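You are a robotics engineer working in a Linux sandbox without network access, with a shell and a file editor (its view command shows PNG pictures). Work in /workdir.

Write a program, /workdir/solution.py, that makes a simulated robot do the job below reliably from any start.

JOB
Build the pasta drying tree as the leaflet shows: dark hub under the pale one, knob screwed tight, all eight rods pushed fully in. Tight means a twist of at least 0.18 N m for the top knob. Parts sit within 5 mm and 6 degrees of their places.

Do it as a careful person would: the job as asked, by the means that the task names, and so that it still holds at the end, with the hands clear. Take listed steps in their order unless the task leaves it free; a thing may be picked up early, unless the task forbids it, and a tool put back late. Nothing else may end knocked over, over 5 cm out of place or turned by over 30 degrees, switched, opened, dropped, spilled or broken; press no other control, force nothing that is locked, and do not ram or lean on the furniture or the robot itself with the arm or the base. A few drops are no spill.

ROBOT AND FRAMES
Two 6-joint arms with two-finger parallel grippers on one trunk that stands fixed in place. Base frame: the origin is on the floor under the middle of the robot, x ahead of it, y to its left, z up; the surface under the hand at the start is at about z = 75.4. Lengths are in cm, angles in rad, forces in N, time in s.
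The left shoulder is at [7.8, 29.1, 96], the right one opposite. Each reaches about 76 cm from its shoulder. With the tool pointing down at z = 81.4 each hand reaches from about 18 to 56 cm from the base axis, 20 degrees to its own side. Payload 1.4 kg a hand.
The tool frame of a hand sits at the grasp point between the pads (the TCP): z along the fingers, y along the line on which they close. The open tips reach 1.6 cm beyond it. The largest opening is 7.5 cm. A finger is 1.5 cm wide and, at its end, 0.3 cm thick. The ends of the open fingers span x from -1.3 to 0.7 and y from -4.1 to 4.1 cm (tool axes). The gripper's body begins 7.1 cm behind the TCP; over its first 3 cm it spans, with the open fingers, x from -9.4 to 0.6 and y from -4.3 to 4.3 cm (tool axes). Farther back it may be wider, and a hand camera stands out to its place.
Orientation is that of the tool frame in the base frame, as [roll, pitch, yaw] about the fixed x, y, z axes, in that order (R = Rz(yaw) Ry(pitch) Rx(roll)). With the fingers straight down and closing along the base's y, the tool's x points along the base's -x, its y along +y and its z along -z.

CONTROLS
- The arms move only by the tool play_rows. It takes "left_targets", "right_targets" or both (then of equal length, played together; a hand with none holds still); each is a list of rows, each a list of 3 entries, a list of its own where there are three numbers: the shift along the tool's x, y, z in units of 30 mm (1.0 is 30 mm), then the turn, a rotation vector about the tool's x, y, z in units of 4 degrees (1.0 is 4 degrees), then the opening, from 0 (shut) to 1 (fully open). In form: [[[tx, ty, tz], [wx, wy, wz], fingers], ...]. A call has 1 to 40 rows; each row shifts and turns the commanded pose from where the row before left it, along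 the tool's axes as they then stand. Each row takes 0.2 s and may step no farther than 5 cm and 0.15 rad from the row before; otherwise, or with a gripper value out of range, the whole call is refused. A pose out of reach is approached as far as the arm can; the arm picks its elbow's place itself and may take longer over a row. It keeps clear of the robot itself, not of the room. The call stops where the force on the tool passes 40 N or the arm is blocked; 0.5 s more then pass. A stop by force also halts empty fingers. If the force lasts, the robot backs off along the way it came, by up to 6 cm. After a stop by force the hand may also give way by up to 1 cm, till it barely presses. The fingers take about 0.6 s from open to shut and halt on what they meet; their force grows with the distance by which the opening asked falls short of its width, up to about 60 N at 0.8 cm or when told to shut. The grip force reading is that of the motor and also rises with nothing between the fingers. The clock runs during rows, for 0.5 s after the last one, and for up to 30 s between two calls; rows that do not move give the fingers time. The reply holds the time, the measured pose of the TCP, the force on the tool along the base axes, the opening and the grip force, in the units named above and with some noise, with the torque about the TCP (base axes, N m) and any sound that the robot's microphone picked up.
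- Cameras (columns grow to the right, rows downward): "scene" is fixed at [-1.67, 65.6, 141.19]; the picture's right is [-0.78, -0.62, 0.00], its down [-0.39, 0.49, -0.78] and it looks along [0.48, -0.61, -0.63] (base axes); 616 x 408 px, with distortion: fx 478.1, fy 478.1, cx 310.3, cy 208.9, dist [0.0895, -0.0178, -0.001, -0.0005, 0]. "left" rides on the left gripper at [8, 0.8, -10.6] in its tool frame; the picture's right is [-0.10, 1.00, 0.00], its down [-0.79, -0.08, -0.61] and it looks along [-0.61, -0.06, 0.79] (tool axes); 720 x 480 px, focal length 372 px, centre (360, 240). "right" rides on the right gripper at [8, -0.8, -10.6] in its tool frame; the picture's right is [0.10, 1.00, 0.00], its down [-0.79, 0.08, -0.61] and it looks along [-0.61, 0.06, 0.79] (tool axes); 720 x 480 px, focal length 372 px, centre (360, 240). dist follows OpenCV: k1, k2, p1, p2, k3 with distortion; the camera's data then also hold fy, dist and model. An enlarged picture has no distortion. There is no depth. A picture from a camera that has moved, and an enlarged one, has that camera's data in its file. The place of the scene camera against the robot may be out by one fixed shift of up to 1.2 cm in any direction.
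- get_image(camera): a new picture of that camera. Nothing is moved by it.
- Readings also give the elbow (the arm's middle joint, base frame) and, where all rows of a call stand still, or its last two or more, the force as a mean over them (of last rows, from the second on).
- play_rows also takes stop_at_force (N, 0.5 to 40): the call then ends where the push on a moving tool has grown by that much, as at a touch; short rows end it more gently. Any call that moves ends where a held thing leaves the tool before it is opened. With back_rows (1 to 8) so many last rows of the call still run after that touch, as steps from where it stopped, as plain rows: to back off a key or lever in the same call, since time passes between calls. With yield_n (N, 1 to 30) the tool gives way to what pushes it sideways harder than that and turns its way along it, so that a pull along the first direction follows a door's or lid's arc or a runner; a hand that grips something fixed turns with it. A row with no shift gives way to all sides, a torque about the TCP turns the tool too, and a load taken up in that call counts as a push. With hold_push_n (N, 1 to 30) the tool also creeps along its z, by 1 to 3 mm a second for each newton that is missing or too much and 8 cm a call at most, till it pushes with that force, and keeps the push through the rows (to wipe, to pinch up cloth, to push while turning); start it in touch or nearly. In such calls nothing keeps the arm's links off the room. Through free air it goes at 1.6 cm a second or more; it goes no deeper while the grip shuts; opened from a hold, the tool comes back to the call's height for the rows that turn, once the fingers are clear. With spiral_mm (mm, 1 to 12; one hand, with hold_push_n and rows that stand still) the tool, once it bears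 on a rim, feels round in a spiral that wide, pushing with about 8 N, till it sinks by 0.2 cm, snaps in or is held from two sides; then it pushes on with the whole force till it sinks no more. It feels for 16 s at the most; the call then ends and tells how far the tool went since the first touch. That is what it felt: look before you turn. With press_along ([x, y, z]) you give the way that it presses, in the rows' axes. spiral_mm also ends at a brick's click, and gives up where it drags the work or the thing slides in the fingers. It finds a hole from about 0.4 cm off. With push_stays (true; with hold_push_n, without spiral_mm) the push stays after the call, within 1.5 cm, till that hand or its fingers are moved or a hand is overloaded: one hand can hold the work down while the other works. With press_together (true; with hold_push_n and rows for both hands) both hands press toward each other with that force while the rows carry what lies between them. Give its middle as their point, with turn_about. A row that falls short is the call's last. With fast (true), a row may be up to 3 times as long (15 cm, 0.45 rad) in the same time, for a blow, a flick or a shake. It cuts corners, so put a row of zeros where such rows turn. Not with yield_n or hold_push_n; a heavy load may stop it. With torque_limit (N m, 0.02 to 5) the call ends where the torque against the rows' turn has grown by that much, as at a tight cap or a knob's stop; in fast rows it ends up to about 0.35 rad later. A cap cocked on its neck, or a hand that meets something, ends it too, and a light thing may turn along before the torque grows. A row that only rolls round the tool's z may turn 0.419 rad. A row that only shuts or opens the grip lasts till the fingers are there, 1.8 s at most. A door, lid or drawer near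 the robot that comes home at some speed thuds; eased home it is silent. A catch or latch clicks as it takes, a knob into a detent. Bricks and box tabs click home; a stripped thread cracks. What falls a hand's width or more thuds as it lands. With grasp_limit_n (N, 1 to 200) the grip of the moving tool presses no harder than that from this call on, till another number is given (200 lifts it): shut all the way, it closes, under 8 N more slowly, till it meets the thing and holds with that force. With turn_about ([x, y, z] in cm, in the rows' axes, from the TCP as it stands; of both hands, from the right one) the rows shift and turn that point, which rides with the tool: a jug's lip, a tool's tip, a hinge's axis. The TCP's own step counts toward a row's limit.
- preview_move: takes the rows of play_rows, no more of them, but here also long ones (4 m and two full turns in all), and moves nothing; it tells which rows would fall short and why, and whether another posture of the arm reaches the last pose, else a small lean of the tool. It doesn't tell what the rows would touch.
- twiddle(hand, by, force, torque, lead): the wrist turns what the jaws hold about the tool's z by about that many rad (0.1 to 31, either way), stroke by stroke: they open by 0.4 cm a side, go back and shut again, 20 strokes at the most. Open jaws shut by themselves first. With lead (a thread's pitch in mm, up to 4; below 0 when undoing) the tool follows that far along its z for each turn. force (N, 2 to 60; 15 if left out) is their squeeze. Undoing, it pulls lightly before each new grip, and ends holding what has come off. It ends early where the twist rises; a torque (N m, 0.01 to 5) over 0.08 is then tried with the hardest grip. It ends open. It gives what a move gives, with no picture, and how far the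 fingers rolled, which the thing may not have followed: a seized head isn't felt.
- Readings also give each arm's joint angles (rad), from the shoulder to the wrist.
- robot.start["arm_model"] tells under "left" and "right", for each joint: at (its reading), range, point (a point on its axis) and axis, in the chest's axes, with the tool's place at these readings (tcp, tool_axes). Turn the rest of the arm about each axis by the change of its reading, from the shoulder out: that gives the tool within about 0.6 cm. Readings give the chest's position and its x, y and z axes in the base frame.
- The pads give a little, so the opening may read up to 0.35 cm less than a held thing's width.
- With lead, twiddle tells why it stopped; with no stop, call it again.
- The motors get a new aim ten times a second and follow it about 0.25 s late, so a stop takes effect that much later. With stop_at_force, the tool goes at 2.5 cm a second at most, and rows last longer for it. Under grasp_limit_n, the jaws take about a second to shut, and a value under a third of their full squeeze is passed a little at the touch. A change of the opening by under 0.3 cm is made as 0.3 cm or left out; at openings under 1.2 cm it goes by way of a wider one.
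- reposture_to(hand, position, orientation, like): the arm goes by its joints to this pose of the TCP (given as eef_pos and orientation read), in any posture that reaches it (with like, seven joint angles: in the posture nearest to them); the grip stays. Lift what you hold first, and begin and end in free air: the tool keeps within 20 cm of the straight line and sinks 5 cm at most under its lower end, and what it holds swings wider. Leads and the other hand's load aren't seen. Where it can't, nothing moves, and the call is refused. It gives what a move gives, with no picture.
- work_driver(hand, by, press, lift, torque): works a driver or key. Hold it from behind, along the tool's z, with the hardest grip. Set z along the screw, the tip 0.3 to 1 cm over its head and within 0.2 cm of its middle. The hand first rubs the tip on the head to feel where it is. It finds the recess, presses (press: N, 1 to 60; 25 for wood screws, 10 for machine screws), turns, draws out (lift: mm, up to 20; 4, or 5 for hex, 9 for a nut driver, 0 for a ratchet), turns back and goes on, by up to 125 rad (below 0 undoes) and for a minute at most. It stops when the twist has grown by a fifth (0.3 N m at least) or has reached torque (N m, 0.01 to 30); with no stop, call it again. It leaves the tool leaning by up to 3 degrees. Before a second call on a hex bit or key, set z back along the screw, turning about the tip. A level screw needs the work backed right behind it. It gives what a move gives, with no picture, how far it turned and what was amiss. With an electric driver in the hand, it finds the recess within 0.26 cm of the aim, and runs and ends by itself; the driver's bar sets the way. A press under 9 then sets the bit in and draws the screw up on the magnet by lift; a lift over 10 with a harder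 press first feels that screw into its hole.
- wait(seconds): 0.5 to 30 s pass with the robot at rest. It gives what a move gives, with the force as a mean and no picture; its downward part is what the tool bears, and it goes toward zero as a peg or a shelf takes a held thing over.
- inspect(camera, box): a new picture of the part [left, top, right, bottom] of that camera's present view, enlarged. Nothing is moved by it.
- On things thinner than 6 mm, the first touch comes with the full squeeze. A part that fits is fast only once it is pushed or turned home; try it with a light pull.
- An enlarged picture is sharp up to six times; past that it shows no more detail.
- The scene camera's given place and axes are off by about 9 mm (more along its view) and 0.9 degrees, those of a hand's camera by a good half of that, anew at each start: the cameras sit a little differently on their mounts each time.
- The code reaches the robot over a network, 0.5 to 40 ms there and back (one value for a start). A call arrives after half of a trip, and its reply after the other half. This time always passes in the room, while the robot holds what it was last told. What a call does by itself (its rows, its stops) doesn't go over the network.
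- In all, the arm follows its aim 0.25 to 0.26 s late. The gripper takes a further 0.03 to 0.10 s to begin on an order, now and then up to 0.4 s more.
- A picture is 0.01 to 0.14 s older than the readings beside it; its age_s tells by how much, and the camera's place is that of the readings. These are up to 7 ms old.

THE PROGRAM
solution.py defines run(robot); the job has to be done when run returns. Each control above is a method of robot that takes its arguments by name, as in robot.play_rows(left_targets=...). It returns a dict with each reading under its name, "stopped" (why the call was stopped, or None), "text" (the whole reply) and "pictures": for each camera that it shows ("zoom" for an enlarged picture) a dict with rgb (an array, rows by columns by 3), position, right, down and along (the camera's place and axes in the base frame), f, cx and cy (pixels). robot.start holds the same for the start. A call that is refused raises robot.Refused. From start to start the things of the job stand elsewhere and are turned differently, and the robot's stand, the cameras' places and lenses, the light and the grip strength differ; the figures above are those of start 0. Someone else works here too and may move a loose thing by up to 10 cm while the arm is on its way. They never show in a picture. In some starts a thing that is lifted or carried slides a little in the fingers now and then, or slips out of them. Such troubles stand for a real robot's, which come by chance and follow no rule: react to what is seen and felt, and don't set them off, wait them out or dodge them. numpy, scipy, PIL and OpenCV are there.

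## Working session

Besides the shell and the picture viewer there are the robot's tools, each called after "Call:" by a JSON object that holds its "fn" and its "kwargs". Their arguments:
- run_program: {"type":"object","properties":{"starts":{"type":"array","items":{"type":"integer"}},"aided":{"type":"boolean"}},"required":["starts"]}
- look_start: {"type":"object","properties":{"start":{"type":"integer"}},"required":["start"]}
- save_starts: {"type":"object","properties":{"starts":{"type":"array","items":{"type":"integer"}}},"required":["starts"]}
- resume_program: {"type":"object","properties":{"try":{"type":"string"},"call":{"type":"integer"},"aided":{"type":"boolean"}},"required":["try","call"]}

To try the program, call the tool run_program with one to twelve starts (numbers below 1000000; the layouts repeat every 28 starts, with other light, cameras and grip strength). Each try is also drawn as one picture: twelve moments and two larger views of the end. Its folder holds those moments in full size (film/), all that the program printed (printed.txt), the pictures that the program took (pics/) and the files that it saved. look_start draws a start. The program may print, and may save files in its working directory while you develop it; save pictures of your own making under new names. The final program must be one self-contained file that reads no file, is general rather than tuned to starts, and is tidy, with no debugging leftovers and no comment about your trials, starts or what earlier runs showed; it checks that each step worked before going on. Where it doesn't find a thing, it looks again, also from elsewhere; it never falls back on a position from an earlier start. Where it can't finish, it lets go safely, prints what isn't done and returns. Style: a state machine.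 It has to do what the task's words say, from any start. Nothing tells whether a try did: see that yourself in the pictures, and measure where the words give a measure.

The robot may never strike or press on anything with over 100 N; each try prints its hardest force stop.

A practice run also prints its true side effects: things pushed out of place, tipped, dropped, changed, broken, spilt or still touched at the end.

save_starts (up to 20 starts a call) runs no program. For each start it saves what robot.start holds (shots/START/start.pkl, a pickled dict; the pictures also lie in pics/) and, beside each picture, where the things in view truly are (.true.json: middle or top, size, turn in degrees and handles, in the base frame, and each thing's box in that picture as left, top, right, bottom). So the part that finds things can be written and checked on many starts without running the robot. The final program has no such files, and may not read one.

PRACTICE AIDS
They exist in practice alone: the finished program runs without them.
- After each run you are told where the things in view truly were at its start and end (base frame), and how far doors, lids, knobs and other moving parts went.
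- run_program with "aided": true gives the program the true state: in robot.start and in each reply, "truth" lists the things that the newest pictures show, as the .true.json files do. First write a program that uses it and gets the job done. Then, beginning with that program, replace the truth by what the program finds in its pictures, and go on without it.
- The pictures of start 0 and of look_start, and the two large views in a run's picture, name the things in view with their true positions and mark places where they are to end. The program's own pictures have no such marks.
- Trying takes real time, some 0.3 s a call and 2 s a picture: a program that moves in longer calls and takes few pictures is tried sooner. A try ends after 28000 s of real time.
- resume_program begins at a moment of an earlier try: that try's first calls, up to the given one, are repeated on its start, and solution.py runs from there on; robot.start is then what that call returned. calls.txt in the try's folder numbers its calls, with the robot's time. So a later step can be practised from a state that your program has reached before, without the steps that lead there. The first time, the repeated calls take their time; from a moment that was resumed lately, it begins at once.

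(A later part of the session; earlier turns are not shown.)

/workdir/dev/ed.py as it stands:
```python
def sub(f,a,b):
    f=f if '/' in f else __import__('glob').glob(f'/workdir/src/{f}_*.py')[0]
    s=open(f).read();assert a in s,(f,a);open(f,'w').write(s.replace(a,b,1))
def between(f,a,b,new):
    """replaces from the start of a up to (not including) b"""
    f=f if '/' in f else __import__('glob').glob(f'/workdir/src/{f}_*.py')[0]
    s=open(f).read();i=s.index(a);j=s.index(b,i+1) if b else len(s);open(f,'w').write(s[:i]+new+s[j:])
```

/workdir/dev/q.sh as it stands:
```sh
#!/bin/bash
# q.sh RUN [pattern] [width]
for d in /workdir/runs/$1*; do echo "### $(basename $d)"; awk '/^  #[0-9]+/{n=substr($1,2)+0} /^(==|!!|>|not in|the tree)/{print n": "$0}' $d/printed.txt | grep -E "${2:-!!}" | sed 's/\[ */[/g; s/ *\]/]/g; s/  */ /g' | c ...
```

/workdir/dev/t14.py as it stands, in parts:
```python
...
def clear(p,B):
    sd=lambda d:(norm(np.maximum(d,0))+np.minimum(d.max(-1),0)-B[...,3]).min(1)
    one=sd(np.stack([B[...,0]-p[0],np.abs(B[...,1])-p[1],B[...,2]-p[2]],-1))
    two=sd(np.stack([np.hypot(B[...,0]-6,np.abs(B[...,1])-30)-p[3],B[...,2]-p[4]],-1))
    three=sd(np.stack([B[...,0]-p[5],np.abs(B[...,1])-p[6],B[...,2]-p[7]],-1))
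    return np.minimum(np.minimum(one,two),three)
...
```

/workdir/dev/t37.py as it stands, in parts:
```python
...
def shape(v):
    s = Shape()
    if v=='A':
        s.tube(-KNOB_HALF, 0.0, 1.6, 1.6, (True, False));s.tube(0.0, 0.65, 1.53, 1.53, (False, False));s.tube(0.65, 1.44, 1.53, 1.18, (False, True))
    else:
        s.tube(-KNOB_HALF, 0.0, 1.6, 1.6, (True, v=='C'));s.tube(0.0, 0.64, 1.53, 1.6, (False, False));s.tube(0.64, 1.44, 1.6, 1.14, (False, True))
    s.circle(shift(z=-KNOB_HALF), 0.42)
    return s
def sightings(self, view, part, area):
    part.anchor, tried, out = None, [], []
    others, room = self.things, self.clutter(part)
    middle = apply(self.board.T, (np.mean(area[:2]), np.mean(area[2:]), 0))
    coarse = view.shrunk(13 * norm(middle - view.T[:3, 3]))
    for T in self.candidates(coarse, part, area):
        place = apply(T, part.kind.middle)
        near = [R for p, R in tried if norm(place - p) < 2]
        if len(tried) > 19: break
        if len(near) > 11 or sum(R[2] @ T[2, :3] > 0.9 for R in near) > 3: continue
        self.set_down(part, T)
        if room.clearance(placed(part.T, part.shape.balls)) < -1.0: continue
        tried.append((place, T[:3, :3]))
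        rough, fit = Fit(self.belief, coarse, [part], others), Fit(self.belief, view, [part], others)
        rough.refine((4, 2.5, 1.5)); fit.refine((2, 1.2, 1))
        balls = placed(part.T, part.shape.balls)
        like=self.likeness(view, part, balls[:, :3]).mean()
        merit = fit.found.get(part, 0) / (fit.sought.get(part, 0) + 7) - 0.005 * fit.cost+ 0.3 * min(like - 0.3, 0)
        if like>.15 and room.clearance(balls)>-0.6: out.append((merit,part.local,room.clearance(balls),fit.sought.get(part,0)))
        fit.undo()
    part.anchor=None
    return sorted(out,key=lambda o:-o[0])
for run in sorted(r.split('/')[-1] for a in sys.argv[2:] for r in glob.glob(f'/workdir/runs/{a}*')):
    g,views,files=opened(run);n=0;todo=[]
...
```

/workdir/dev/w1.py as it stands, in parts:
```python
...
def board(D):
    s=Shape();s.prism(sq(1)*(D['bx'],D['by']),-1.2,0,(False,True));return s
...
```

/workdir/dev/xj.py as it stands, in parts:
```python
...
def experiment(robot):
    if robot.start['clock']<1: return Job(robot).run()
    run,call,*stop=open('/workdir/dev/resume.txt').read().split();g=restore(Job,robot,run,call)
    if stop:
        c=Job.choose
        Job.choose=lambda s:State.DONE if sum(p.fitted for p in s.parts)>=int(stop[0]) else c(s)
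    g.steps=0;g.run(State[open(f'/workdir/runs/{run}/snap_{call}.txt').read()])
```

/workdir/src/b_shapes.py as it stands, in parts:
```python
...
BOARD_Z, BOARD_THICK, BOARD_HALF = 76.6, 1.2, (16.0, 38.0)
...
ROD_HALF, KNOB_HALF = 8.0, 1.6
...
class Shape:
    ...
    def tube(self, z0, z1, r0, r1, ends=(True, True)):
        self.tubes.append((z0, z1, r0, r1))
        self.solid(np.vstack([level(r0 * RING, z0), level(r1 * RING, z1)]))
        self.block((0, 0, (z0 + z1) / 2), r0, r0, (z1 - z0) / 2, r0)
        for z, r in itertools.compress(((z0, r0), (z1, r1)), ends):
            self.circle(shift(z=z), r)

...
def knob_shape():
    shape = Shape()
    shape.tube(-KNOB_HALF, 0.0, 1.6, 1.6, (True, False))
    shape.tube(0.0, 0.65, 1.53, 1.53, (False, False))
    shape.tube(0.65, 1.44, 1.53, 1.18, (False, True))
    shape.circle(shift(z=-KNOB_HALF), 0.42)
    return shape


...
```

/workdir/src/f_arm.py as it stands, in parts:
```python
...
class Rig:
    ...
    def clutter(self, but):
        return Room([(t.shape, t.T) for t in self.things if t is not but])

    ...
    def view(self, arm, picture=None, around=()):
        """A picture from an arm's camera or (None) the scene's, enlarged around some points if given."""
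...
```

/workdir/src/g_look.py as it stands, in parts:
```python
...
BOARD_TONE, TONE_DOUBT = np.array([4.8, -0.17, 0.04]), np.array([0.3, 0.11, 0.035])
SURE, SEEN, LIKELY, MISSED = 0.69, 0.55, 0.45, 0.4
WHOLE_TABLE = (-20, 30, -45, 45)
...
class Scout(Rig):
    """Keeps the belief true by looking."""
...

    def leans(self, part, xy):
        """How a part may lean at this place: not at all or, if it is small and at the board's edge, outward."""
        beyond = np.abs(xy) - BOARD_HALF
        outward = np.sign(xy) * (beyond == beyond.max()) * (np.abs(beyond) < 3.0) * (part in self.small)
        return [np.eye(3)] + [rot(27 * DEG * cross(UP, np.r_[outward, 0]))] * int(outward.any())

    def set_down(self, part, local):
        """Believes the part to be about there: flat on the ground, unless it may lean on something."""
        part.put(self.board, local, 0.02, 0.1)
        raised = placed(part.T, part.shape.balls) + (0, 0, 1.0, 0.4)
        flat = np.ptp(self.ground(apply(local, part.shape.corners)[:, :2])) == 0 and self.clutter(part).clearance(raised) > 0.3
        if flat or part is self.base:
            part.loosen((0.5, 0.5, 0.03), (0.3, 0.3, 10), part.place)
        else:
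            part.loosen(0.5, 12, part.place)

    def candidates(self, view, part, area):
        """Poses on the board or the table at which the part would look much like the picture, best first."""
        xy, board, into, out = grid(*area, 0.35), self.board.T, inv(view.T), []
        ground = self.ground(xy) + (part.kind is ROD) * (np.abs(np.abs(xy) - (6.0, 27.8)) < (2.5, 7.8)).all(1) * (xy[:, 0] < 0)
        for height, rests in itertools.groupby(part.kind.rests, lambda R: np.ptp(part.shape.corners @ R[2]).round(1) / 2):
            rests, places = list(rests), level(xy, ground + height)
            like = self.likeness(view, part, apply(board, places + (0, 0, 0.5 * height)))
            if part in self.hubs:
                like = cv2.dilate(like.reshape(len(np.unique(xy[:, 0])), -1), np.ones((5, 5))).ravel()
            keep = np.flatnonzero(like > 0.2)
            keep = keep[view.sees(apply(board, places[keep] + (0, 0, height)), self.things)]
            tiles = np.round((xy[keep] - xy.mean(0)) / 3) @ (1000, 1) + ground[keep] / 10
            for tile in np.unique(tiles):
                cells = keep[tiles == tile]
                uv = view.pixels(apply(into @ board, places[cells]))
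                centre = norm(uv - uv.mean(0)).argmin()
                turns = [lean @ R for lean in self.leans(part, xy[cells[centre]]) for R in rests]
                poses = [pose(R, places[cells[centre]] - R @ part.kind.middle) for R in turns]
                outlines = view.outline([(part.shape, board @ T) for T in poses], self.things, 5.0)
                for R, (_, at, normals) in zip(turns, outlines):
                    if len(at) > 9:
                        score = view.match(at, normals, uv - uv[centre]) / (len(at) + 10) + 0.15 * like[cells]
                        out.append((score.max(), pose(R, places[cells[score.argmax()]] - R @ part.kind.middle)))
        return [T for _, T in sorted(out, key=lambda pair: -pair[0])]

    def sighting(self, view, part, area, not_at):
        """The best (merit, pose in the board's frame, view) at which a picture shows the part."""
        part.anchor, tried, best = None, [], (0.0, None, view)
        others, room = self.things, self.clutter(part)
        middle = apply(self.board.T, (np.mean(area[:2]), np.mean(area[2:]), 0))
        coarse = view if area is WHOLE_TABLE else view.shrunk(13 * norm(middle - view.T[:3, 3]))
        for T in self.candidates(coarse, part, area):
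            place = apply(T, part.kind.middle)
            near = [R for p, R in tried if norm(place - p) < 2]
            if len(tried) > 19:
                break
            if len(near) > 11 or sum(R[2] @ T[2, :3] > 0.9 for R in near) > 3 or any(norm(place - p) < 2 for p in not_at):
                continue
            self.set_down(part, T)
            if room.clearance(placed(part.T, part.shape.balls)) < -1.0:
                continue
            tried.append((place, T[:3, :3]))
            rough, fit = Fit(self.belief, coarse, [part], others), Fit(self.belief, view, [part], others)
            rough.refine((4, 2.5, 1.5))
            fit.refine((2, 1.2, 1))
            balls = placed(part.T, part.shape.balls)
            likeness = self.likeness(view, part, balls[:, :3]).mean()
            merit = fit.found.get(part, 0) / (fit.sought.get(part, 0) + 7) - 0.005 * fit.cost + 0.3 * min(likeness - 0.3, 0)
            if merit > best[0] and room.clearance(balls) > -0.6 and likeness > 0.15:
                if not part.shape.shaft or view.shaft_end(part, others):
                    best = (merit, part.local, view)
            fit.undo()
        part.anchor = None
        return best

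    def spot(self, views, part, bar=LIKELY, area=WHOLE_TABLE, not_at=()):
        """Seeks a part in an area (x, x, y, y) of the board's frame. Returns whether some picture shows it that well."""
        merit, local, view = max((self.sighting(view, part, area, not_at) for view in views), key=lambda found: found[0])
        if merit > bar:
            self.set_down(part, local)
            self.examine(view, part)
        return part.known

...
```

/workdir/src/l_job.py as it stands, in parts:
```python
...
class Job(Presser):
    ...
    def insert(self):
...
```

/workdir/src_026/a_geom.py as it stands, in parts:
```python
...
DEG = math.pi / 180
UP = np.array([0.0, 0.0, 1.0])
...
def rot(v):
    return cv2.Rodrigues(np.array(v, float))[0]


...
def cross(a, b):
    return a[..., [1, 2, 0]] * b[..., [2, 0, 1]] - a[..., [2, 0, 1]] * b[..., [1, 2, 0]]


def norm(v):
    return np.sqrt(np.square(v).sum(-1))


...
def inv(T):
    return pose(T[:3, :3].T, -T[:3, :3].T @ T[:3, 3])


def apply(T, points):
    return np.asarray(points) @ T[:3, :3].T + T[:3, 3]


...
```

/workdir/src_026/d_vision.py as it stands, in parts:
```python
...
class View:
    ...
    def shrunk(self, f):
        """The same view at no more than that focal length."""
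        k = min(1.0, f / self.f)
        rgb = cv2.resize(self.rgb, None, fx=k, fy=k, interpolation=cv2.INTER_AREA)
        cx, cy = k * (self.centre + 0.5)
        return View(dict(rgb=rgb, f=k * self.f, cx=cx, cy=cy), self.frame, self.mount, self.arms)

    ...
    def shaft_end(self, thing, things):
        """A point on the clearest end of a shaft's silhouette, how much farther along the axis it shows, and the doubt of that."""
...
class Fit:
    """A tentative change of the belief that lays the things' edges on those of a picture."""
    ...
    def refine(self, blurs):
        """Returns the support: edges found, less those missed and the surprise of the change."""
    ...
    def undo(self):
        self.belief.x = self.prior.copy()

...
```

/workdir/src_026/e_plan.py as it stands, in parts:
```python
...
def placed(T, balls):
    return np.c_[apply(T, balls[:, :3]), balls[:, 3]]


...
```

```bash
cd /workdir && cat > /tmp/e1.py <<'E'
import sys;sys.path.insert(0,'/workdir/dev')
from ed import *
sub('b','''    shape.tube(-KNOB_HALF, 0.0, 1.6, 1.6, (True, False))
    shape.tube(0.0, 0.65, 1.53, 1.53, (False, False))
    shape.tube(0.65, 1.44, 1.53, 1.18, (False, True))
''','''    shape.tube(-KNOB_HALF, 0.0, 1.6, 1.6)
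    shape.tube(0.0, 0.64, 1.53, 1.6, (False, False))
    shape.tube(0.64, 1.44, 1.6, 1.14, (False, True))
''')
between('g','    def sighting(self','    def spot(self','''    def sighting(self, view, part, area, not_at):
        """The best (merit, pose in the board's frame, view) at which a picture shows the part."""
        part.anchor, tried, best = None, [], (0.0, None, view)
        others, room = self.things, self.clutter(part)
        middle = apply(self.board.T, (np.mean(area[:2]), np.mean(area[2:]), 0))
        coarse, tries = (view, 12) if area is WHOLE_TABLE else (view.shrunk(13 * norm(middle - view.T[:3, 3])), 30)
        for T in self.candidates(coarse, part, area):
            place = apply(T, part.kind.middle)
            near = [R for p, R in tried if norm(place - p) < 2]
            if len(tried) > tries + 10:
                break
            if len(near) >= tries or sum(R[2] @ T[2, :3] > 0.9 for R in near) >= tries / 3 or any(norm(place - p) < 2 for p in not_at):
                continue
            self.set_down(part, T)
            if room.clearance(placed(part.T, part.shape.balls)) < -1.0:
                continue
            tried.append((place, T[:3, :3]))
            rough, fit = Fit(self.belief, coarse, [part], others), Fit(self.belief, view, [part], others)
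            rough.refine((4, 2.5, 1.5))
            fit.refine((2, 1.2, 1))
            merit = self.merit(fit, part, room)
            if merit > best[0] and (not part.shape.shaft or view.shaft_end(part, others)):
                best = (merit, part.local, view)
            fit.undo()
        part.anchor = None
        return best

    def merit(self, fit, part, room):
        """The share of a part's edges that a fit has found, less for an odd colour, for leaning and for lying in something."""
        balls = placed(part.T, part.shape.balls)
        likeness, clearance = self.likeness(fit.view, part, balls[:, :3]).mean(), room.clearance(balls)
        if likeness < 0.15 or clearance < -0.6:
            return 0.0
        odd = 0.3 * max(0.3 - likeness, 0) + 0.25 * max(-0.15 - clearance, 0) + 0.07 * (0.2 < abs(part.T[2, 2]) < 0.98)
        return fit.found.get(part, 0) / (fit.sought.get(part, 0) + 7) - 0.005 * fit.cost - odd

''')
sub('g','SURE, SEEN, LIKELY, MISSED = 0.69,','SURE, SEEN, LIKELY, MISSED = 0.66,')
between('/workdir/dev/t37.py','def sightings','for run in','''_m=Scout.merit
def merit(self,fit,part,room):
    m=_m(self,fit,part,room);OUT.append((m,part.local,room.clearance(placed(part.T,part.shape.balls))));return m
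Scout.merit=merit;OUT=[]
def sightings(self, view, part, area):
    OUT.clear();self.sighting(view,part,area,());return sorted(OUT,key=lambda o:-o[0])
''')
E
python3 /tmp/e1.py; cd dev; (python3 t37.py BC 026 > /tmp/o1.txt 2>&1 &  python3 t37.py BC 025 024 > /tmp/o2.txt 2>&1; wait); cat /tmp/o1.txt /tmp/o2.txt
```

```text
100  16 t 0  | 0.67 t  0 c-0.0 / 0.64 t 89 c-0.0 | 0.76 t  5 c-0.4 / 0.53 t 95 c-0.0
100 174 t 0  | 0.79 t  0 c-0.0 / 0.55 t 90 c 0.0 | 0.83 t  0 c-0.0 / 0.53 t124 c-0.5
100 193 t 0  | 0.76 t  0 c-0.0 / 0.45 t 90 c-0.0 | 0.76 t  0 c-0.0 / 0.51 t180 c-0.0
108  16 t30  | 0.81 t 30 c-0.1 / 0.52 t116 c 0.2 | 0.79 t 30 c-0.2 / 0.48 t 88 c-0.3
108 271 t30  | 0.81 t 30 c-0.2 / 0.53 t 87 c-0.3 | 0.80 t 30 c-0.2 / 0.49 t 83 c-0.3
108 307 t30  | 0.78 t 30 c-0.2 / 0.53 t 75 c-0.1 | 0.76 t 30 c-0.1 / 0.54 t 85 c-0.1
111  16 t88  | 0.82 t 89 c 0.9 / 0.68 t 93 c 0.2 | 0.79 t 89 c 0.9 / 0.59 t 92 c-0.2
111 169 t88  | 0.74 t 90 c 1.0 / 0.73 t 93 c 0.2 | 0.74 t 90 c 1.0 / 0.62 t 99 c-0.1
111 178 t88  | 0.82 t 89 c 1.0 / 0.72 t 94 c 0.0 | 0.79 t 89 c 1.0 / 0.71 t 93 c-0.3
 57  22 t 0  | 0.69 t  0 c-0.0 / 0.70 t 93 c 0.1 | 0.70 t  0 c-0.0 / 0.60 t180 c-0.0
 57 159 t 0  | 0.73 t  0 c-0.0 / 0.58 t 90 c-0.0 | 0.81 t  0 c-0.0 / 0.60 t180 c-0.0
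 59  34 t 0  | 0.86 t  4 c 0.2 / 0.51 t180 c-0.0 | 0.83 t  2 c 0.1 / 0.55 t180 c-0.0
 59 166 t 0  | 0.89 t  4 c 0.3 / 0.54 t 61 c 0.3 | 0.86 t  5 c 0.0 / 0.57 t180 c-0.0
 62  16 t 0  | 0.75 t  0 c-0.0 / 0.56 t 90 c-0.0 | 0.83 t  0 c-0.0 / 0.56 t180 c-0.0
 62 144 t 0  | 0.75 t  0 c-0.0 / 0.56 t 90 c 0.0 | 0.83 t  0 c-0.0 / 0.50 t 90 c-0.0
 69  16 t 0  | 0.84 t  0 c 0.0 / 0.57 t 90 c-0.0 | 0.86 t  0 c 0.0 / 0.55 t180 c-0.0
 69 165 t 0  | 0.76 t  0 c-0.0 / 0.55 t 90 c-0.0 | 0.81 t  0 c-0.0 / 0.52 t 90 c-0.0
 71  16 t 0  | 0.85 t  4 c 0.3 / 0.50 t 85 c-0.1 | 0.85 t  3 c 0.2 / 0.55 t177 c 0.2
 71 159 t 0  | 0.76 t  0 c-0.0 / 0.56 t 90 c-0.0 | 0.77 t  0 c-0.0 / 0.56 t177 c 0.3
 76  20 t 0  | 0.80 t  0 c-0.0 / 0.59 t 63 c-0.2 | 0.86 t  0 c-0.0 / 0.63 t180 c-0.0
 76 129 t 0  | 0.79 t  2 c-0.1 / 0.51 t180 c-0.0 | 0.85 t  0 c-0.0 / 0.55 t180 c-0.0
 77  22 t 0  | 0.81 t  3 c-0.1 / 0.61 t 63 c 0.2 | 0.83 t  1 c-0.1 / 0.60 t  2 c-0.5
 77 270 t 0  | 0.88 t  2 c-0.0 / 0.61 t 96 c-0.1 |       -        / 0.72 t134 c-0.2
 78  16 t 0  | 0.85 t  4 c 0.1 / 0.55 t 95 c-0.2 | 0.86 t  3 c 0.1 / 0.52 t 94 c-0.2
 78 129 t 0  | 0.88 t  4 c 0.2 / 0.49 t 56 c-0.3 | 0.77 t  6 c 0.1 / 0.54 t180 c-0.0
 78 158 t 0  | 0.76 t  0 c-0.0 / 0.52 t 90 c-0.0 | 0.81 t  0 c-0.0 / 0.54 t180 c-0.0
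 95  40 t 0  | 0.87 t  3 c 0.1 / 0.54 t 63 c-0.3 | 0.89 t  2 c 0.1 / 0.63 t178 c 0.3
 95 153 t 0  | 0.86 t  3 c 0.3 / 0.51 t 90 c-0.2 | 0.81 t  6 c-0.0 / 0.62 t177 c 0.2
 28 109 t 0  | 0.74 t  0 c-0.0 / 0.53 t 90 c-0.0 | 0.82 t  0 c-0.0 / 0.50 t180 c-0.0
 30 199 t88  | 0.70 t 95 c 0.0 / 0.67 t 92 c-0.0 | 0.67 t 90 c 0.7 / 0.65 t 93 c-0.3
 30 216 t90  | 0.89 t 90 c-0.0 / 0.58 t 90 c-0.0 | 0.91 t 90 c-0.0 / 0.53 t 90 c-0.0
 39 139 t 0  | 0.85 t  4 c 0.2 / 0.63 t  9 c-0.5 | 0.80 t  5 c 0.0 / 0.66 t144 c-0.4
 43 134 t 0  | 0.70 t  0 c-0.0 / 0.53 t 90 c-0.0 | 0.75 t  0 c-0.0 / 0.60 t178 c-0.3
 46 154 t 0  | 0.74 t  0 c-0.0 / 0.56 t 90 c-0.0 | 0.83 t  0 c-0.0 / 0.60 t180 c-0.0
 54 151 t30  |       -        / 0.40 t 90 c 7.1 |       -        / 0.44 t 90 c 7.1
 54 173 t30  | 0.78 t 29 c-0.1 / 0.49 t 93 c-0.3 | 0.78 t 29 c-0.1 / 0.35 t 93 c-0.2
 54 190 t 0  | 0.74 t  0 c-0.0 / 0.56 t 90 c-0.0 | 0.83 t  0 c-0.0 / 0.55 t180 c-0.0
 56 120 t 0  | 0.72 t  0 c-0.0 / 0.53 t 90 c-0.0 | 0.82 t  0 c-0.0 / 0.47 t 90 c-0.0
 58 129 t88  | 0.81 t 89 c 0.8 / 0.68 t 93 c-0.1 | 0.79 t 89 c 0.8 / 0.60 t 92 c-0.6
 58 149 t90  | 0.91 t 90 c-0.0 / 0.54 t180 c-0.0 | 0.89 t 90 c-0.0 / 0.48 t 90 c-0.0
 60 117 t90  | 0.88 t 90 c 1.6 / 0.57 t 27 c 1.4 | 0.86 t 90 c 1.6 / 0.50 t 90 c 1.0
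 60 157 t90  | 0.82 t 90 c-0.0 / 0.50 t 90 c-0.0 | 0.83 t 90 c-0.0 / 0.52 t 90 c 0.0
 64 121 t 0  | 0.71 t  0 c 1.9 / 0.44 t 90 c 1.2 | 0.75 t  0 c 1.9 / 0.58 t180 c 1.1
 73 116 t25  | 0.80 t 25 c 0.1 / 0.53 t 92 c-0.0 | 0.82 t 25 c 0.1 / 0.48 t 92 c-0.0
 82 129 t30  |       -        / 0.20 t  0 c 3.0 |       -        / 0.15 t 90 c 2.4
 82 146 t30  |       -        / 0.42 t 90 c 8.0 |       -        / 0.36 t 90 c 7.7
 82 153 t30  | 0.82 t 29 c-0.2 / 0.54 t161 c-0.1 | 0.79 t 29 c-0.2 / 0.45 t 86 c-0.3
 83 143 t88  | 0.84 t 90 c 1.0 / 0.69 t 94 c 0.6 | 0.81 t 90 c 1.0 / 0.59 t 98 c-0.2
 83 152 t88  | 0.82 t 90 c 1.0 / 0.66 t 94 c 0.5 | 0.79 t 90 c 1.0 / 0.59 t 97 c 0.2
 83 161 t88  | 0.81 t 90 c 1.0 / 0.69 t 93 c 0.5 | 0.78 t 90 c 1.0 / 0.60 t 92 c 0.3
```

```bash
cd /workdir/dev && python3 t35.py 026_start77 270 knob
```

```text
[{'name': 'top knob', 'centre': [62.9, -4.6, 78.2], 'size': [3.2, 3.2, 3.2], 'yaw': -161.0, 'tilt': 0, 'foot_top_z': [76.6, 79.8]}]
believed [63.23 -3.47 78.15] 15.942702737468771 -17.571052273978946
220 candidates
clash [ 16.09 -17.42   0.4 ] [-0. -1.  0.] -1.199999999999997
[ 16.09 -17.42   0.4 ] [-0. -1.  0.] -> [63.48 -3.47 77.6 ] [-0.12 -0.98 -0.16] merit 0.43 48/100 cost 2.7 like 0.50 clear -0.53
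[ 15.04 -17.42   1.5 ] [ 0.  0. -1.] -> [62.3  -3.31 78.15] [ 0.1   0.01 -0.99] merit 0.41 53/121 cost 0.3 like 0.53 clear 0.01
[ 15.04 -17.42   1.6 ] [-0. -1.  0.] -> [62.89 -3.46 77.62] [-0.08 -0.99 -0.1 ] merit 0.45 49/97 cost 3.0 like 0.51 clear -0.66
[ 15.39 -17.42   1.6 ] [-0.89  0.    0.45] -> [62.29 -3.43 78.72] [-0.9   0.02  0.43] merit 0.55 68/116 cost 1.5 like 0.51 clear 0.26
[ 15.04 -17.42   1.6 ] [-0. -1.  0.] -> [62.78 -3.46 78.01] [ 0.01 -1.   -0.02] merit 0.51 55/100 cost 1.0 like 0.51 clear -0.24
[ 15.04 -17.42   1.6 ] [0. 1. 0.] -> [62.71 -3.31 78.01] [-0.14  0.98 -0.12] merit 0.36 32/80 cost 1.4 like 0.61 clear -0.48
[ 15.04 -17.42   1.6 ] [0. 1. 0.] -> [62.57 -3.34 78.1 ] [-0.14  0.98 -0.16] merit 0.41 36/80 cost 1.2 like 0.61 clear -0.24
clash [ 16.09 -17.42   0.4 ] [0. 1. 0.] -1.199999999999997
[ 16.09 -17.42   0.4 ] [-0.89  0.    0.45] -> [63.07 -3.46 77.63] [-0.96  0.01  0.3 ] merit 0.39 44/102 cost 3.0 like 0.58 clear -0.45
[ 16.09 -17.42   0.4 ] [0. 1. 0.] -> [64.03 -3.26 77.48] [-0.06  1.   -0.02] merit 0.44 35/69 cost 2.8 like 0.61 clear -0.31
[ 15.39 -17.42   1.6 ] [-1.  0.  0.] -> [62.93 -3.41 77.88] [-0.97  0.11 -0.2 ] merit 0.60 67/102 cost 2.2 like 0.59 clear -0.49
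[ 15.04 -17.07   1.6 ] [-0.87  0.5   0.  ] -> [62.78 -3.27 78.12] [-0.89  0.4  -0.21] merit 0.45 50/101 cost 2.7 like 0.59 clear -0.26
[ 15.04 -17.07   1.5 ] [0. 0. 1.] -> [62.22 -3.28 78.57] [-0.33 -0.04  0.94] merit 0.49 53/97 cost 3.7 like 0.53 clear 0.14
[ 17.49 -17.42   0.4 ] [-0. -1.  0.] -> [64.4  -3.59 77.27] [-0.07 -0.99 -0.11] merit 0.42 38/82 cost 1.6 like 0.41 clear -0.43
[ 17.84 -17.42   0.4 ] [-0. -1.  0.] -> [64.5  -3.56 77.21] [-0.04 -0.99 -0.1 ] merit 0.44 41/85 cost 2.3 like 0.41 clear -0.39
[ 17.49 -16.37   0.4 ] [ 0.45 -0.87 -0.23] -> [64.71 -2.31 76.91] [ 0.41 -0.83 -0.39] merit 0.47 46/90 cost 0.8 like 0.53 clear -0.42
[ 16.79 -16.02   0.4 ] [0. 1. 0.] -> [64.26 -1.86 77.59] [-0.01  0.99  0.11] merit 0.45 47/82 cost 2.0 like 0.07 clear -0.43
[ 17.49 -16.37   0.4 ] [-0.45 -0.87  0.23] -> [64.18 -2.3  77.41] [-0.26 -0.96  0.11] merit 0.53 47/80 cost 3.1 like 0.57 clear -0.37
[ 16.79 -16.02   0.4 ] [0. 1. 0.] -> [64.19 -1.81 77.62] [-0.01  0.99  0.16] merit 0.43 46/83 cost 2.4 like 0.07 clear -0.27
[ 17.84 -17.77   0.4 ] [ 0.89  0.   -0.45] -> [64.67 -3.58 77.02] [ 0.71 -0.07 -0.7 ] merit 0.81 87/99 cost 3.5 like 0.48 clear -0.22
[ 17.14 -17.42   0.4 ] [-0.77 -0.5   0.39] -> [64.   -3.44 77.72] [-0.75 -0.43  0.5 ] merit 0.50 54/98 cost 3.1 like 0.50 clear -0.06
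```

View /tmp/a.jpg

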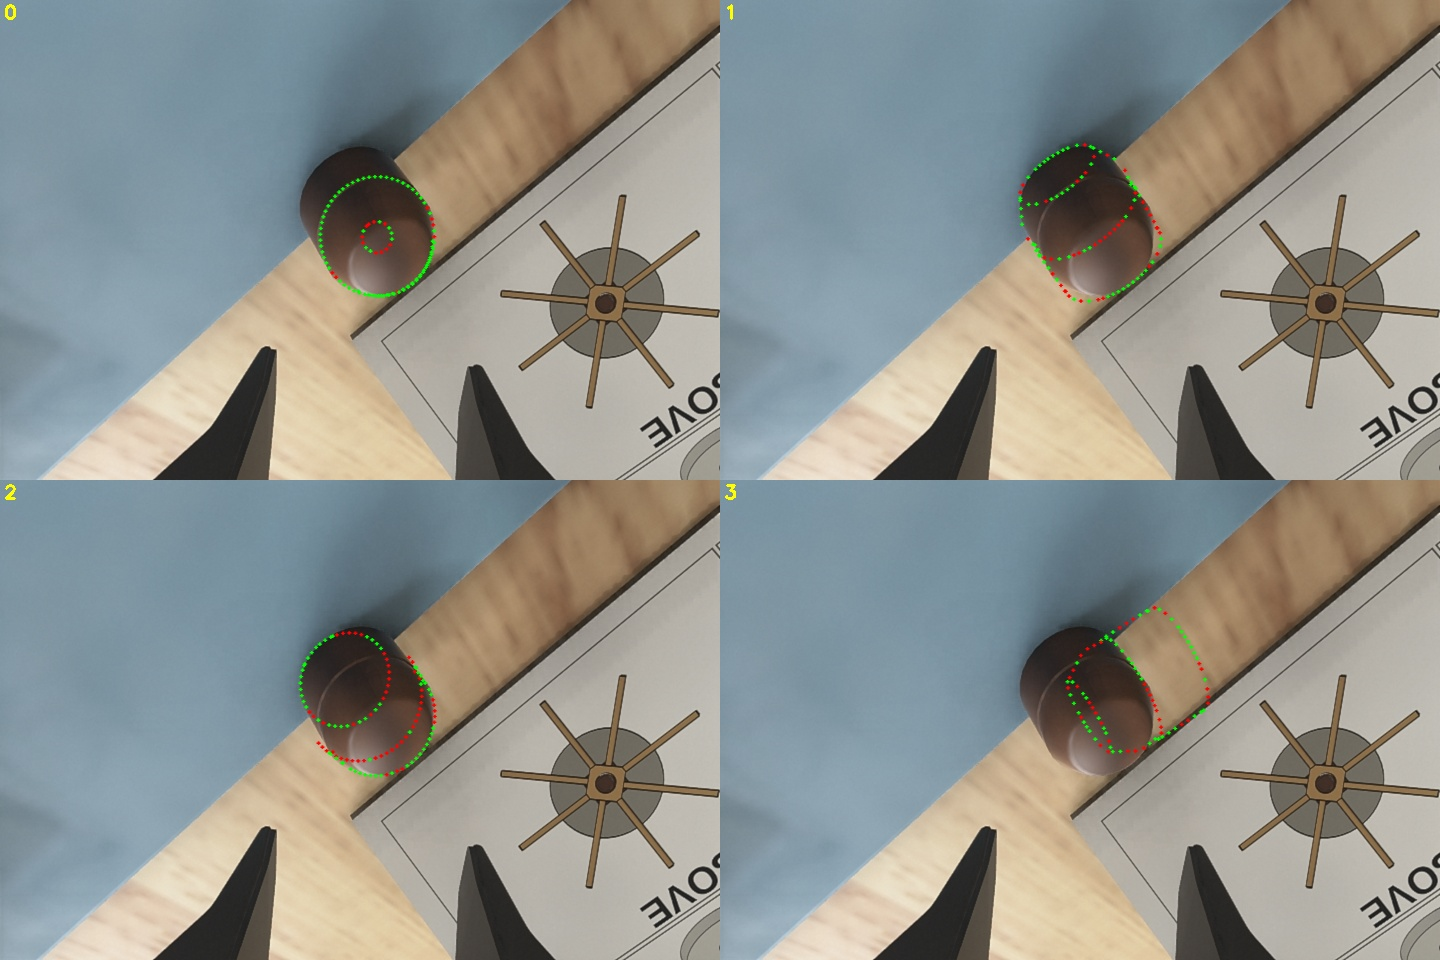

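```bash
cd /workdir && cat > /tmp/e1.py <<'E'
import sys;sys.path.insert(0,'/workdir/dev')
from ed import *
between('g','    def leans(self','    def set_down','''    def leaning(self, part, xy, rests):
        """The upright ones of these rests, tipped outward, if the part is small and this place is at the board's edge."""
        beyond = np.abs(xy) - BOARD_HALF
        outward = np.r_[np.sign(xy) * (beyond == beyond.max()) * (np.abs(beyond) < 3.0), 0]
        return [rot(27 * DEG * cross(UP, outward)) @ R for R in rests if part in self.small and outward.any() and R[2, 2] > 0.9]

''')
sub('g','turns = [lean @ R for lean in self.leans(part, xy[cells[centre]]) for R in rests]','turns = rests + self.leaning(part, xy[cells[centre]], rests)')
sub('g','''        part.anchor, tried, best = None, [], (0.0, None, view)
        others''','''        believed = [inv(self.board.T) @ part.T] if part.known else []
        part.anchor, tried, best = None, [], (0.0, None, view)
        others''')
sub('g','for T in self.candidates(coarse, part, area):','for T in believed + self.candidates(coarse, part, area):')
E
python3 /tmp/e1.py; cd dev; (python3 t37.py - 026 > /tmp/o1.txt 2>&1 &  python3 t37.py - 025 024 > /tmp/o2.txt 2>&1; wait); cat /tmp/o1.txt /tmp/o2.txt | awk '{ if ($0 ~ /- +\//) print; else { split($0,a,"[|/]"); split(a[2],g," "); split(a[3],b," "); if (g[1]-b[1]<0.17 || g[1]<0.75) print } }'
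```

```text
111 178 t88  | 0.82 t 88 c 1.2 / 0.71 t 93 c-0.3
 57  22 t 0  | 0.70 t  0 c-0.0 / 0.60 t180 c-0.0
 30 199 t88  | 0.67 t 90 c 0.7 / 0.65 t 93 c-0.3
 54 151 t30  |       -        / 0.44 t 90 c 7.1
 82 129 t30  |       -        / 0.34 t 77 c 0.2
 82 146 t30  |       -        / 0.36 t 90 c 7.7
```

```bash
cd /workdir && cat dev/t33.py; dev/q.sh 026 '!!' 120 | grep -v "nowhere" | head -60; python3 dev/rods.py 026 | cut -c1-200 | head -30
```

```text
from off import *
for run in sys.argv[1:]:
    g,views,files=opened(run);c=sorted(views)[:3];V=[];tr={}
    for k in c:
        V.append(load(run,k)[1]);tr.update({t['name']:t for t in g.truth or []})
    t0=time.time();ok=g.find_board(V);s=f'{run} {ok}'
    for p,n in((g.base,'marble base'),(g.hubs[0],'dark hub'),(g.hubs[1],'pale hub'),(g.knob,'top knob')):
        m=[g.sighting(v,p,WHOLE_TABLE,())[0] for v in V[1:]]
        g.spot(V[1:],p);s+=f" | {p.name} {m[0]:.2f} {m[1]:.2f} "+(f"{norm(p.T[:2,3]-tr[n]['centre'][:2]):.1f}" if p.known and n in tr else 'NONE' if not p.known else '?')
    print(s,f'{(time.time()-t0)/2:.0f}s',flush=True)
### 026_start100
199: !! TROUBLE GRASP the fingers missed the knob
698: !! TROUBLE VERIFY the rod 3 stands 0.36 cm out of its seat
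908: !! TROUBLE VERIFY the rod 8 stands 0.34 cm out of its seat
### 026_start108
188: !! TROUBLE GRASP the pale hub is not where it was
949: !! TROUBLE GRASP no grip gets the knob to its place
### 026_start111
169: !! TROUBLE GRASP no grip gets the knob to its place
178: !! TROUBLE GRASP no grip gets the knob to its place
250: !! TROUBLE SCREW a place is out of the left arm's reach
### 026_start57
387: !! TROUBLE PRESENT the rod 5 could not be lined up
### 026_start59
### 026_start62
### 026_start69
257: !! TROUBLE SCREW a place is out of the left arm's reach
### 026_start71
87: !! TROUBLE INSERT the dark hub sticks 5.5 cm short of its seat
645: !! TROUBLE INSERT the rod 3 does not go into its hole
709: !! TROUBLE INSERT the rod 3 does not go into its hole
772: !! TROUBLE INSERT the rod 3 does not go into its hole
### 026_start76
558: !! TROUBLE PRESENT the rod 3 has slid in the fingers
### 026_start77
92: !! TROUBLE INSERT the post sticks 3.5 cm short of its seat
120: !! TROUBLE INSERT the post sticks 3.2 cm short of its seat
### 026_start78
136: !! TROUBLE REGRIP no grip gets the knob to its place
142: !! TROUBLE REGRIP no grip gets the knob to its place
543: !! TROUBLE VERIFY the rod 6 is not in its seat
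### 026_start95
4: !! TROUBLE SURVEY the board is not seen
16: !! TROUBLE SURVEY the board is not seen
### 026_start100
474 rod 5  a.07<2.30 -0.0 -0.1> f0.71<1.30> sq0.00<0.00> seen -0.26+-0.19 <0.10>
528 rod 1  a.06<2.10 0.1 0.1> f1.<1.40> sq-0.13<-0.00> seen 0.28+-0.13 <0.00>
587 rod 6  a!.11<2.50 0.0 0.2> a.08<2.40 -0.1 0.1> f0.95<1.40> sq-0.37<0.10> seen 0.05+-0.08 <0.10>
639 rod 2  a.05<2.10 -0.3 0.0> f1.05<1.51> sq-0.06<0.10> seen 0.05+-0.08 <0.10>
698 rod 3  a!.13<1.82 0.2 0.2> a.04<2.67 0.1 0.0> f0.63<1.54> sq-0.12<0.12> seen 0.36+-0.17 <0.05>
745 rod 3  f-0.02<0.05> sq0.33<0.05> seen 0.34+-0.16 <0.05>
806 rod 7  a!.11<2.17 0.1 0.0> a.09<2.10 -0.1 -0.1> f0.55<0.26> sq-0.26<0.06> seen 0.07+-0.16 <0.05>
856 rod 4  a.08<2.38 0.3 0.1> f0.78<1.47> sq-0.18<0.12> seen 0.23+-0.08 <0.05>
908 rod 8  a.06<2.38 -0.2 -0.1> f0.68<1.61> sq0.01<0.05> seen 0.34+-0.10 <0.05>
955 rod 8  f-0.21<0.05> sq0.11<0.06> seen 0.25+-0.07 <0.12>
### 026_start108
### 026_start111
494 rod 5  a.07<2.10 0.3 -0.1> f0.99<1.50> sq0.08<0.00> seen -0.21+-0.19 <0.10>
554 rod 1  a!.16<2.30 -0.2 -0.1> a.09<2.40 -0.1 -0.1> f0.64<0.70> sq-0.27<-0.00> seen 0.05+-0.08 <0.10>
604 rod 6  a.06<2.40 0.2 0.0> f0.43<0.80> sq-0.30<0.00> seen 0.00+-0.08 <0.10>
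656 rod 2  a.05<2.40 0.0 0.0> f0.73<1.10> sq-0.07<0.00> seen 0.15+-0.07 <0.10>
714 rod 3  a.04<2.38 0.1 -0.2> f0.7<1.54> sq0.04<0.12> seen 0.31+-0.16 <0.05>
768 rod 7  a.10<2.31 0.1 -0.1> f0.41<0.48> sq-0.24<0.05> seen 0.06+-0.12 <0.05>
820 rod 4  a.07<2.24 0.1 -0.1> f0.78<1.54> sq-0.19<0.05> seen 0.18+-0.08 <0.05>
872 rod 8  a.05<2.31 -0.3 0.2> f0.8<1.47> sq-0.06<0.05> seen 0.22+-0.07 <0.05>
### 026_start57
441 rod 5  a!.07<2.60 -1.1 0.2> a.05<2.20 0.2 0.0> f0.41<0.20> sq0.24<0.10> seen -0.00+-0.17 <0.00>
495 rod 1  a.09<2.30 -0.0 0.0> f0.81<1.50> sq-0.27<0.00> seen 0.18+-0.17 <0.00>
560 rod 6  a!.16<2.10 -0.1 0.1> a.11<2.50 -0.2 0.1> f1.<1.50> sq-0.39<0.10> seen 0.05+-0.08 <0.00>
611 rod 2  a.04<2.10 -0.1 0.2> f1.03<1.50> sq-0.21<0.00> seen 0.20+-0.07 <0.10>
664 rod 3  a.08<2.17 0.1 0.0> f0.68<1.54> sq-0.05<0.05> seen 0.32+-0.15 <0.12>
716 rod 7  a.08<2.10 -0.1 0.0> f0.85<1.40> sq-0.17<0.06> seen 0.22+-0.16 <0.12>
767 rod 4  a.04<2.31 -0.1 0.1> f0.75<1.54> sq-0.13<0.05> seen 0.18+-0.07 <-0.02>
817 rod 8  a.06<2.31 -0.1 0.1> f0.66<1.54> sq-0.19<0.05> seen 0.15+-0.08 <0.12>
```

```bash
cd /workdir; cd dev; (python3 t33.py 026_start100 026_start108 026_start111 026_start57 026_start59 026_start62 > /tmp/o1.txt 2>&1 &  python3 t33.py 026_start69 026_start71 026_start76 026_start77 026_start78 026_start95 > /tmp/o2.txt 2>&1; wait); cat /tmp/o1.txt /tmp/o2.txt; cat ../src/j_knob.py ../src/k_rods.py
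```

```text
026_start100 True | base 0.76 0.69 1.1 | dark hub 0.70 0.22 0.8 | pale hub 0.69 0.33 0.7 | knob 0.50 0.16 0.9 33s
026_start108 True | base 0.78 0.78 ? | dark hub 0.75 0.66 0.3 | pale hub 0.69 0.46 0.3 | knob 0.37 0.58 0.4 34s
026_start111 True | base 0.76 0.74 0.6 | dark hub 0.73 0.46 0.6 | pale hub 0.69 0.40 0.7 | knob 0.52 0.00 1.3 28s
026_start57 True | base 0.74 0.76 0.5 | dark hub 0.69 0.45 0.1 | pale hub 0.75 0.56 0.0 | knob 0.24 0.59 0.6 30s
026_start59 True | base 0.72 0.75 1.1 | dark hub 0.66 0.66 1.3 | pale hub 0.73 0.57 0.7 | knob 0.14 0.60 0.8 33s
026_start62 True | base 0.77 0.75 0.5 | dark hub 0.79 0.34 0.5 | pale hub 0.75 0.45 0.5 | knob 0.47 0.64 0.6 32s
026_start69 True | base 0.75 0.77 1.1 | dark hub 0.74 0.34 1.1 | pale hub 0.75 0.46 1.0 | knob 0.47 0.49 1.4 31s
026_start71 True | base 0.79 0.37 0.3 | dark hub 0.75 0.33 0.3 | pale hub 0.65 0.47 0.3 | knob 0.18 0.69 0.7 27s
026_start76 True | base 0.82 0.72 1.0 | dark hub 0.75 0.42 1.2 | pale hub 0.62 0.43 1.3 | knob 0.41 0.43 NONE 24s
026_start77 True | base 0.77 0.38 0.4 | dark hub 0.74 0.54 0.4 | pale hub 0.47 0.39 16.7 | knob 0.56 0.61 0.2 28s
026_start78 True | base 0.80 0.81 1.2 | dark hub 0.77 0.39 0.7 | pale hub 0.71 0.44 0.7 | knob 0.18 0.49 2.2 29s
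Traceback (most recent call last):
  File "/workdir/dev/t33.py", line 8, in <module>
    m=[g.sighting(v,p,WHOLE_TABLE,())[0] for v in V[1:]]
       ~~~~~~~~~~^^^^^^^^^^^^^^^^^^^^
  File "/workdir/src/g_look.py", line 153, in sighting
    middle = apply(self.board.T, (np.mean(area[:2]), np.mean(area[2:]), 0))
                   ^^^^^^^^^^^^
  File "/workdir/src/c_belief.py", line 59, in T
    return self.local if self.parent is None else self.parent.T @ self.local
           ^^^^^^^^^^
  File "/workdir/src/c_belief.py", line 55, in local
    return nudge(self.anchor, self.belief.x[self.slot])
  File "/workdir/src/a_geom.py", line 87, in nudge
    return T @ pose(rot(d[3:]), d[:3])
           ~~^~~~~~~~~~~~~~~~~~~~~~~~~
ValueError: matmul: Input operand 0 does not have enough dimensions (has 0, gufunc core with signature (n?,k),(k,m?)->(n?,m?) requires 1)
# ---------------------------------------------------------------- screwing the knob down

TIGHT = 0.3
KNOB_RISE, THREAD_TURNS, MOST_TURNS = 0.6, 6.0, 11.0
ROW_TURN = 7.5


def knob_grip(azimuth, tilt):
    """The tool's pose in the frame of the knob on its stud, in degrees."""
    return pose(rz(azimuth * DEG)) @ pinch(tilt, 0.2, 0.6)


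class Screwer(Fitter):
    """Turns the knob stroke by stroke, with the hand swinging round the post."""

    turns = 0.0

    def sweep(self, arm, tilt):
        """The longest clockwise run of grips on the knob that the hand can go through."""
        ahead = math.atan2(*-apply(inv(self.knob.T), arm.foot[:3, 3])[1::-1]) / DEG
        room, gap = self.room([self.knob]), jaw_gap(self.knob)
        grips = [knob_grip(ahead + turn, tilt) for turn in np.arange(130, -131, -ROW_TURN)]
        runs = itertools.groupby(grips, lambda grip: ease(arm, room, [self.knob.T @ grip], gap) < 1.1)
        return max((list(run) for fine, run in runs if fine), key=len, default=[])[:19]

    def reach_for_knob(self, arm, grip):
        """Stands the open hand before the knob and finds the top of the tree from there."""
        self.stand_before(arm, self.knob, grip)
        self.see_top(arm)

    def see_top(self, arm):
        if not self.look(arm, self.knob, *self.hubs, around=[]):
            raise Trouble("the top of the tree is not where it was")

    def swing(self, arm, grips, newtons=0.0):
        """Takes the hand through these grips on the knob, bearing down with that force."""
        postures = arm.postures([self.knob.T @ grip for grip in grips])
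        commands = [c + arm.strain(q, -newtons * UP, self.knob.T[:3, 3]) for c, q in zip(arm.led(postures), postures)]
        arm.play(commands + commands[-1:])

    def stroke(self, arm, grips):
        """Turns the knob through these grips, in short steps near the end. Returns how many it has left over."""
        self.clasp(arm, self.knob, grips[0], 42 if self.turns < THREAD_TURNS + 1.5 else 60)
        left, firm = grips[1:], 0
        while left and firm < 2:
            count = 1 if firm else 2 if self.turns > THREAD_TURNS - 1 else 6
            self.swing(arm, left[:count], 1.5)
            self.turns += len(left[:count]) * ROW_TURN / 360
            left, firm = left[count:], firm + 1 if arm.reading("torque")[2] > TIGHT else 0
        self.let_go(arm, jaw_gap(self.knob))
        return len(left), firm >= 2

    def screw_down(self):
        sweeps = [(arm, self.sweep(arm, tilt)) for arm in self.arms for tilt in range(46, 92, 6)]
        arm, grips = max(sweeps, key=lambda sweep: len(sweep[1]) - 3 * self.whim())
        if len(grips) < 5:
            raise Trouble("no hand has room to turn the knob")
        self.other(arm).retire()
        now = len(grips) // 2
        self.reach_for_knob(arm, grips[now])
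        arm.slide(self.knob.T @ grips[now])
        for count in itertools.count():
            reached = [k for k, grip in enumerate(grips) if arm.posture(self.knob.T @ grip, 0.03) is not None]
            first, last = min(reached + [now]), max(reached + [now])
            self.swing(arm, grips[first:now + 1][::-1])
            left, tight = self.stroke(arm, grips[first:last + 1])
            now = last - left
            if tight or count % 3 == 0 or self.turns > THREAD_TURNS:
                self.base.loosen((0.1, 0.1, 0), (0, 0, 5 if self.turns > THREAD_TURNS - 1 else 0.5))
                height = KNOB_RISE * max(0.0, 1 - self.turns / THREAD_TURNS)
                self.knob.put(self.post, self.knob.seat @ shift(z=height), (0.02, 0.02, 0.15), 0.5 * self.knob.kind.turns)
                self.sway()
                self.see_top(arm)
            if tight:
                return self.draw_back(arm)
            if self.turns > MOST_TURNS:
                self.turns = 0.0
                raise Trouble("the knob turns and turns")


# ---------------------------------------------------------------- pressing the rods in

HOLES = [pose(rz(k * 90 * DEG)) @ pose(ry(90 * DEG), (HUB_HALF - HOLE_DEPTH + ROD_HALF, 0, 0)) for k in range(4)]
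LEAST_PUSH, USUAL_PUSH, MOST_PUSH = 14, 18, 26
UNREAD_GIVE, FINGERTIP_GRIP = 0.045, 1.05


class Socket(Station):
    """A rod's hole. A grip there has to bear the push, and to leave the other hand room to hold the knob against it."""

    def __init__(self, rig, rod, T, lift):
        super().__init__(rig, rod, T, lift)
        self.push = -T[:3, 2], apply(T, rod.kind.tip)
        self.counter = T[:3, 2] * rod.host.seat[2, 3] / rig.knob.seat[2, 3], rig.knob.T[:3, 3]
        self.braces = {arm: sorted(self.knob_holds(rig.other(arm)), key=lambda brace: brace[0]) for arm in rig.arms}

    def burden(self, arm, q, load):
        """What it costs to exert a (force, point) load for each newton of push, and the posture to command for it."""
        wind = arm.strain(q, *load)
        return np.abs(wind).max() / DEG + cramp(q + USUAL_PUSH * wind) / 2, q + USUAL_PUSH * wind

    def knob_holds(self, holder):
        """For each way to hold the knob: its cost, its grip, the arm's bulk and its bulk as commanded."""
        knob, gap = self.rig.knob, jaw_gap(self.rig.knob)
        room = self.rig.room([self.part, knob], placed(self.T, self.part.shape.balls))
        for grip in itertools.starmap(knob_grip, itertools.product(range(0, 360, 6), range(46, 92, 9))):
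            poses = [knob.T @ grip, knob.T @ grip @ shift(z=-STANDOFF)]
            cost = ease(holder, room, poses, gap) + self.rig.whim()
            if cost < np.inf:
                postures = holder.postures(poses)
                burden, wound = self.burden(holder, postures[0], self.counter)
                bulk = np.vstack([holder.balls(q, gap) for q in postures])
                yield cost + burden, (grip, bulk, read_balls(holder.side, wound))

    def brace(self, arm, q):
        """The best (cost, grip) by which the other hand holds the knob while this arm pushes at q."""
        bulk, read = arm.balls(q, jaw_gap(self.part)), read_balls(arm.side, self.burden(arm, q, self.push)[1])

        def whole_cost(cost, option):
            grip, other_bulk, other_read = option
            space = min(space_between(read, other_read) + 0.5, space_between(bulk, other_bulk) - 1.5)
            return (cost + 0.4 * max(0.0, 2.0 - space), grip) if space > 0 else NOTHING
        return cheapest(self.braces[arm], whole_cost)

    def toll(self, arm, tool, q):
        return self.burden(arm, q, self.push)[0] + self.braces[arm][0][0] if self.braces[arm] else np.inf

    def cost(self, arm, tool):
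        cost = super().cost(arm, tool) if norm(apply(inv(self.T), tool[:3, 3])[:2]) < FINGERTIP_GRIP else np.inf
        return cost + self.brace(arm, arm.posture(tool))[0] - self.braces[arm][0][0] if cost < np.inf else cost


class Presser(Screwer):
    """Presses a rod home while the other hand holds the knob, since the tree would tip under the push."""

    push_limit = USUAL_PUSH

    def target(self, part):
        sort = Socket if part.kind is ROD else Station
        return sort(self, part, part.home, part.home[:3, 2] * (part.depth + HOVER))

    def next_rod(self):
        """Gives a loose rod the next hole: those of the dark hub first, far ones before near ones."""
        used = [rod for rod in self.rods if rod.fitted]
        hub = self.hubs[len(used) // 4]
        holes = [T for T in HOLES if not any(rod.host is hub and np.array_equal(rod.seat, T) for rod in used)]
        hole = max(holes, key=lambda T: (hub.T @ T)[0, 2])
        loose = {rod: rod.T[1, 3] - hub.T[1, 3] if rod.known else 0.0 for rod in self.rods if rod not in used}
        side = (hub.T @ hole)[1, 2] + 0.2 * np.sign(list(loose.values())).sum()
        rod = min(loose, key=lambda rod: (loose[rod] * side <= 0, abs(loose[rod])))
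        rod.assign(hub, hole, HOLE_DEPTH)
        return rod

    def squeeze(self, arm, rod, socket):
        """Pushes harder and harder, against the other hand, till the rod is home. Returns how far out it stays."""
        holder = self.other(arm)
        held, start, force, left = holder.q.copy(), holder.T[:3, 3], 0, np.inf

        def ramp(end, rows):
            q, = arm.postures([self.tool_for(rod, rod.height - 0.2 * (end > 0))])
            forces = [*np.linspace(force, end, rows + 1)[1:], end, end]
            return {a: [a.command(p) + f * a.strain(p, *load) for f in forces]
                    for a, p, load in ((arm, q, socket.push), (holder, held, socket.counter))}

        while force < self.push_limit and self.in_reach(ramp(force + 2, 3)):
            self.play(ramp(force + 2, 3))
            force, before, yielded = force + 2, left, holder.T[:3, 3] - start
            left = rod.height + yielded @ socket.push[0] + UNREAD_GIVE * force
            if norm(yielded) > 1.8 or force >= LEAST_PUSH + 6 * self.failures and left < 0.4 and before - left < 0.08:
                break
        self.play(ramp(0, force // 2 + 2))
        return left

    def press(self, arm, rod):
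        holder, socket = self.other(arm), self.target(rod)
        _, grip = socket.brace(arm, arm.postures([self.tool_for(rod, 0.0)])[0])
        if grip is None:
            raise Trouble("the other hand has no room to hold the knob")
        self.feed(arm, rod, 1.5, 0.5, rod.depth, until=0.75)
        self.sway(1.5)
        self.reach_for_knob(holder, grip)
        self.clasp(holder, self.knob, grip)
        self.sway()
        self.see_top(holder)
        left = self.squeeze(arm, rod, socket)
        if left > 0.4:
            self.push_limit = MOST_PUSH
        if left > 1.2:
            self.back_out(arm, rod)
            raise Trouble(f"the {rod.name} does not go into its hole")
        self.let_go(holder, jaw_gap(self.knob))
        self.release(arm, rod.host, 0.1, 1)
        self.draw_back(holder)
```

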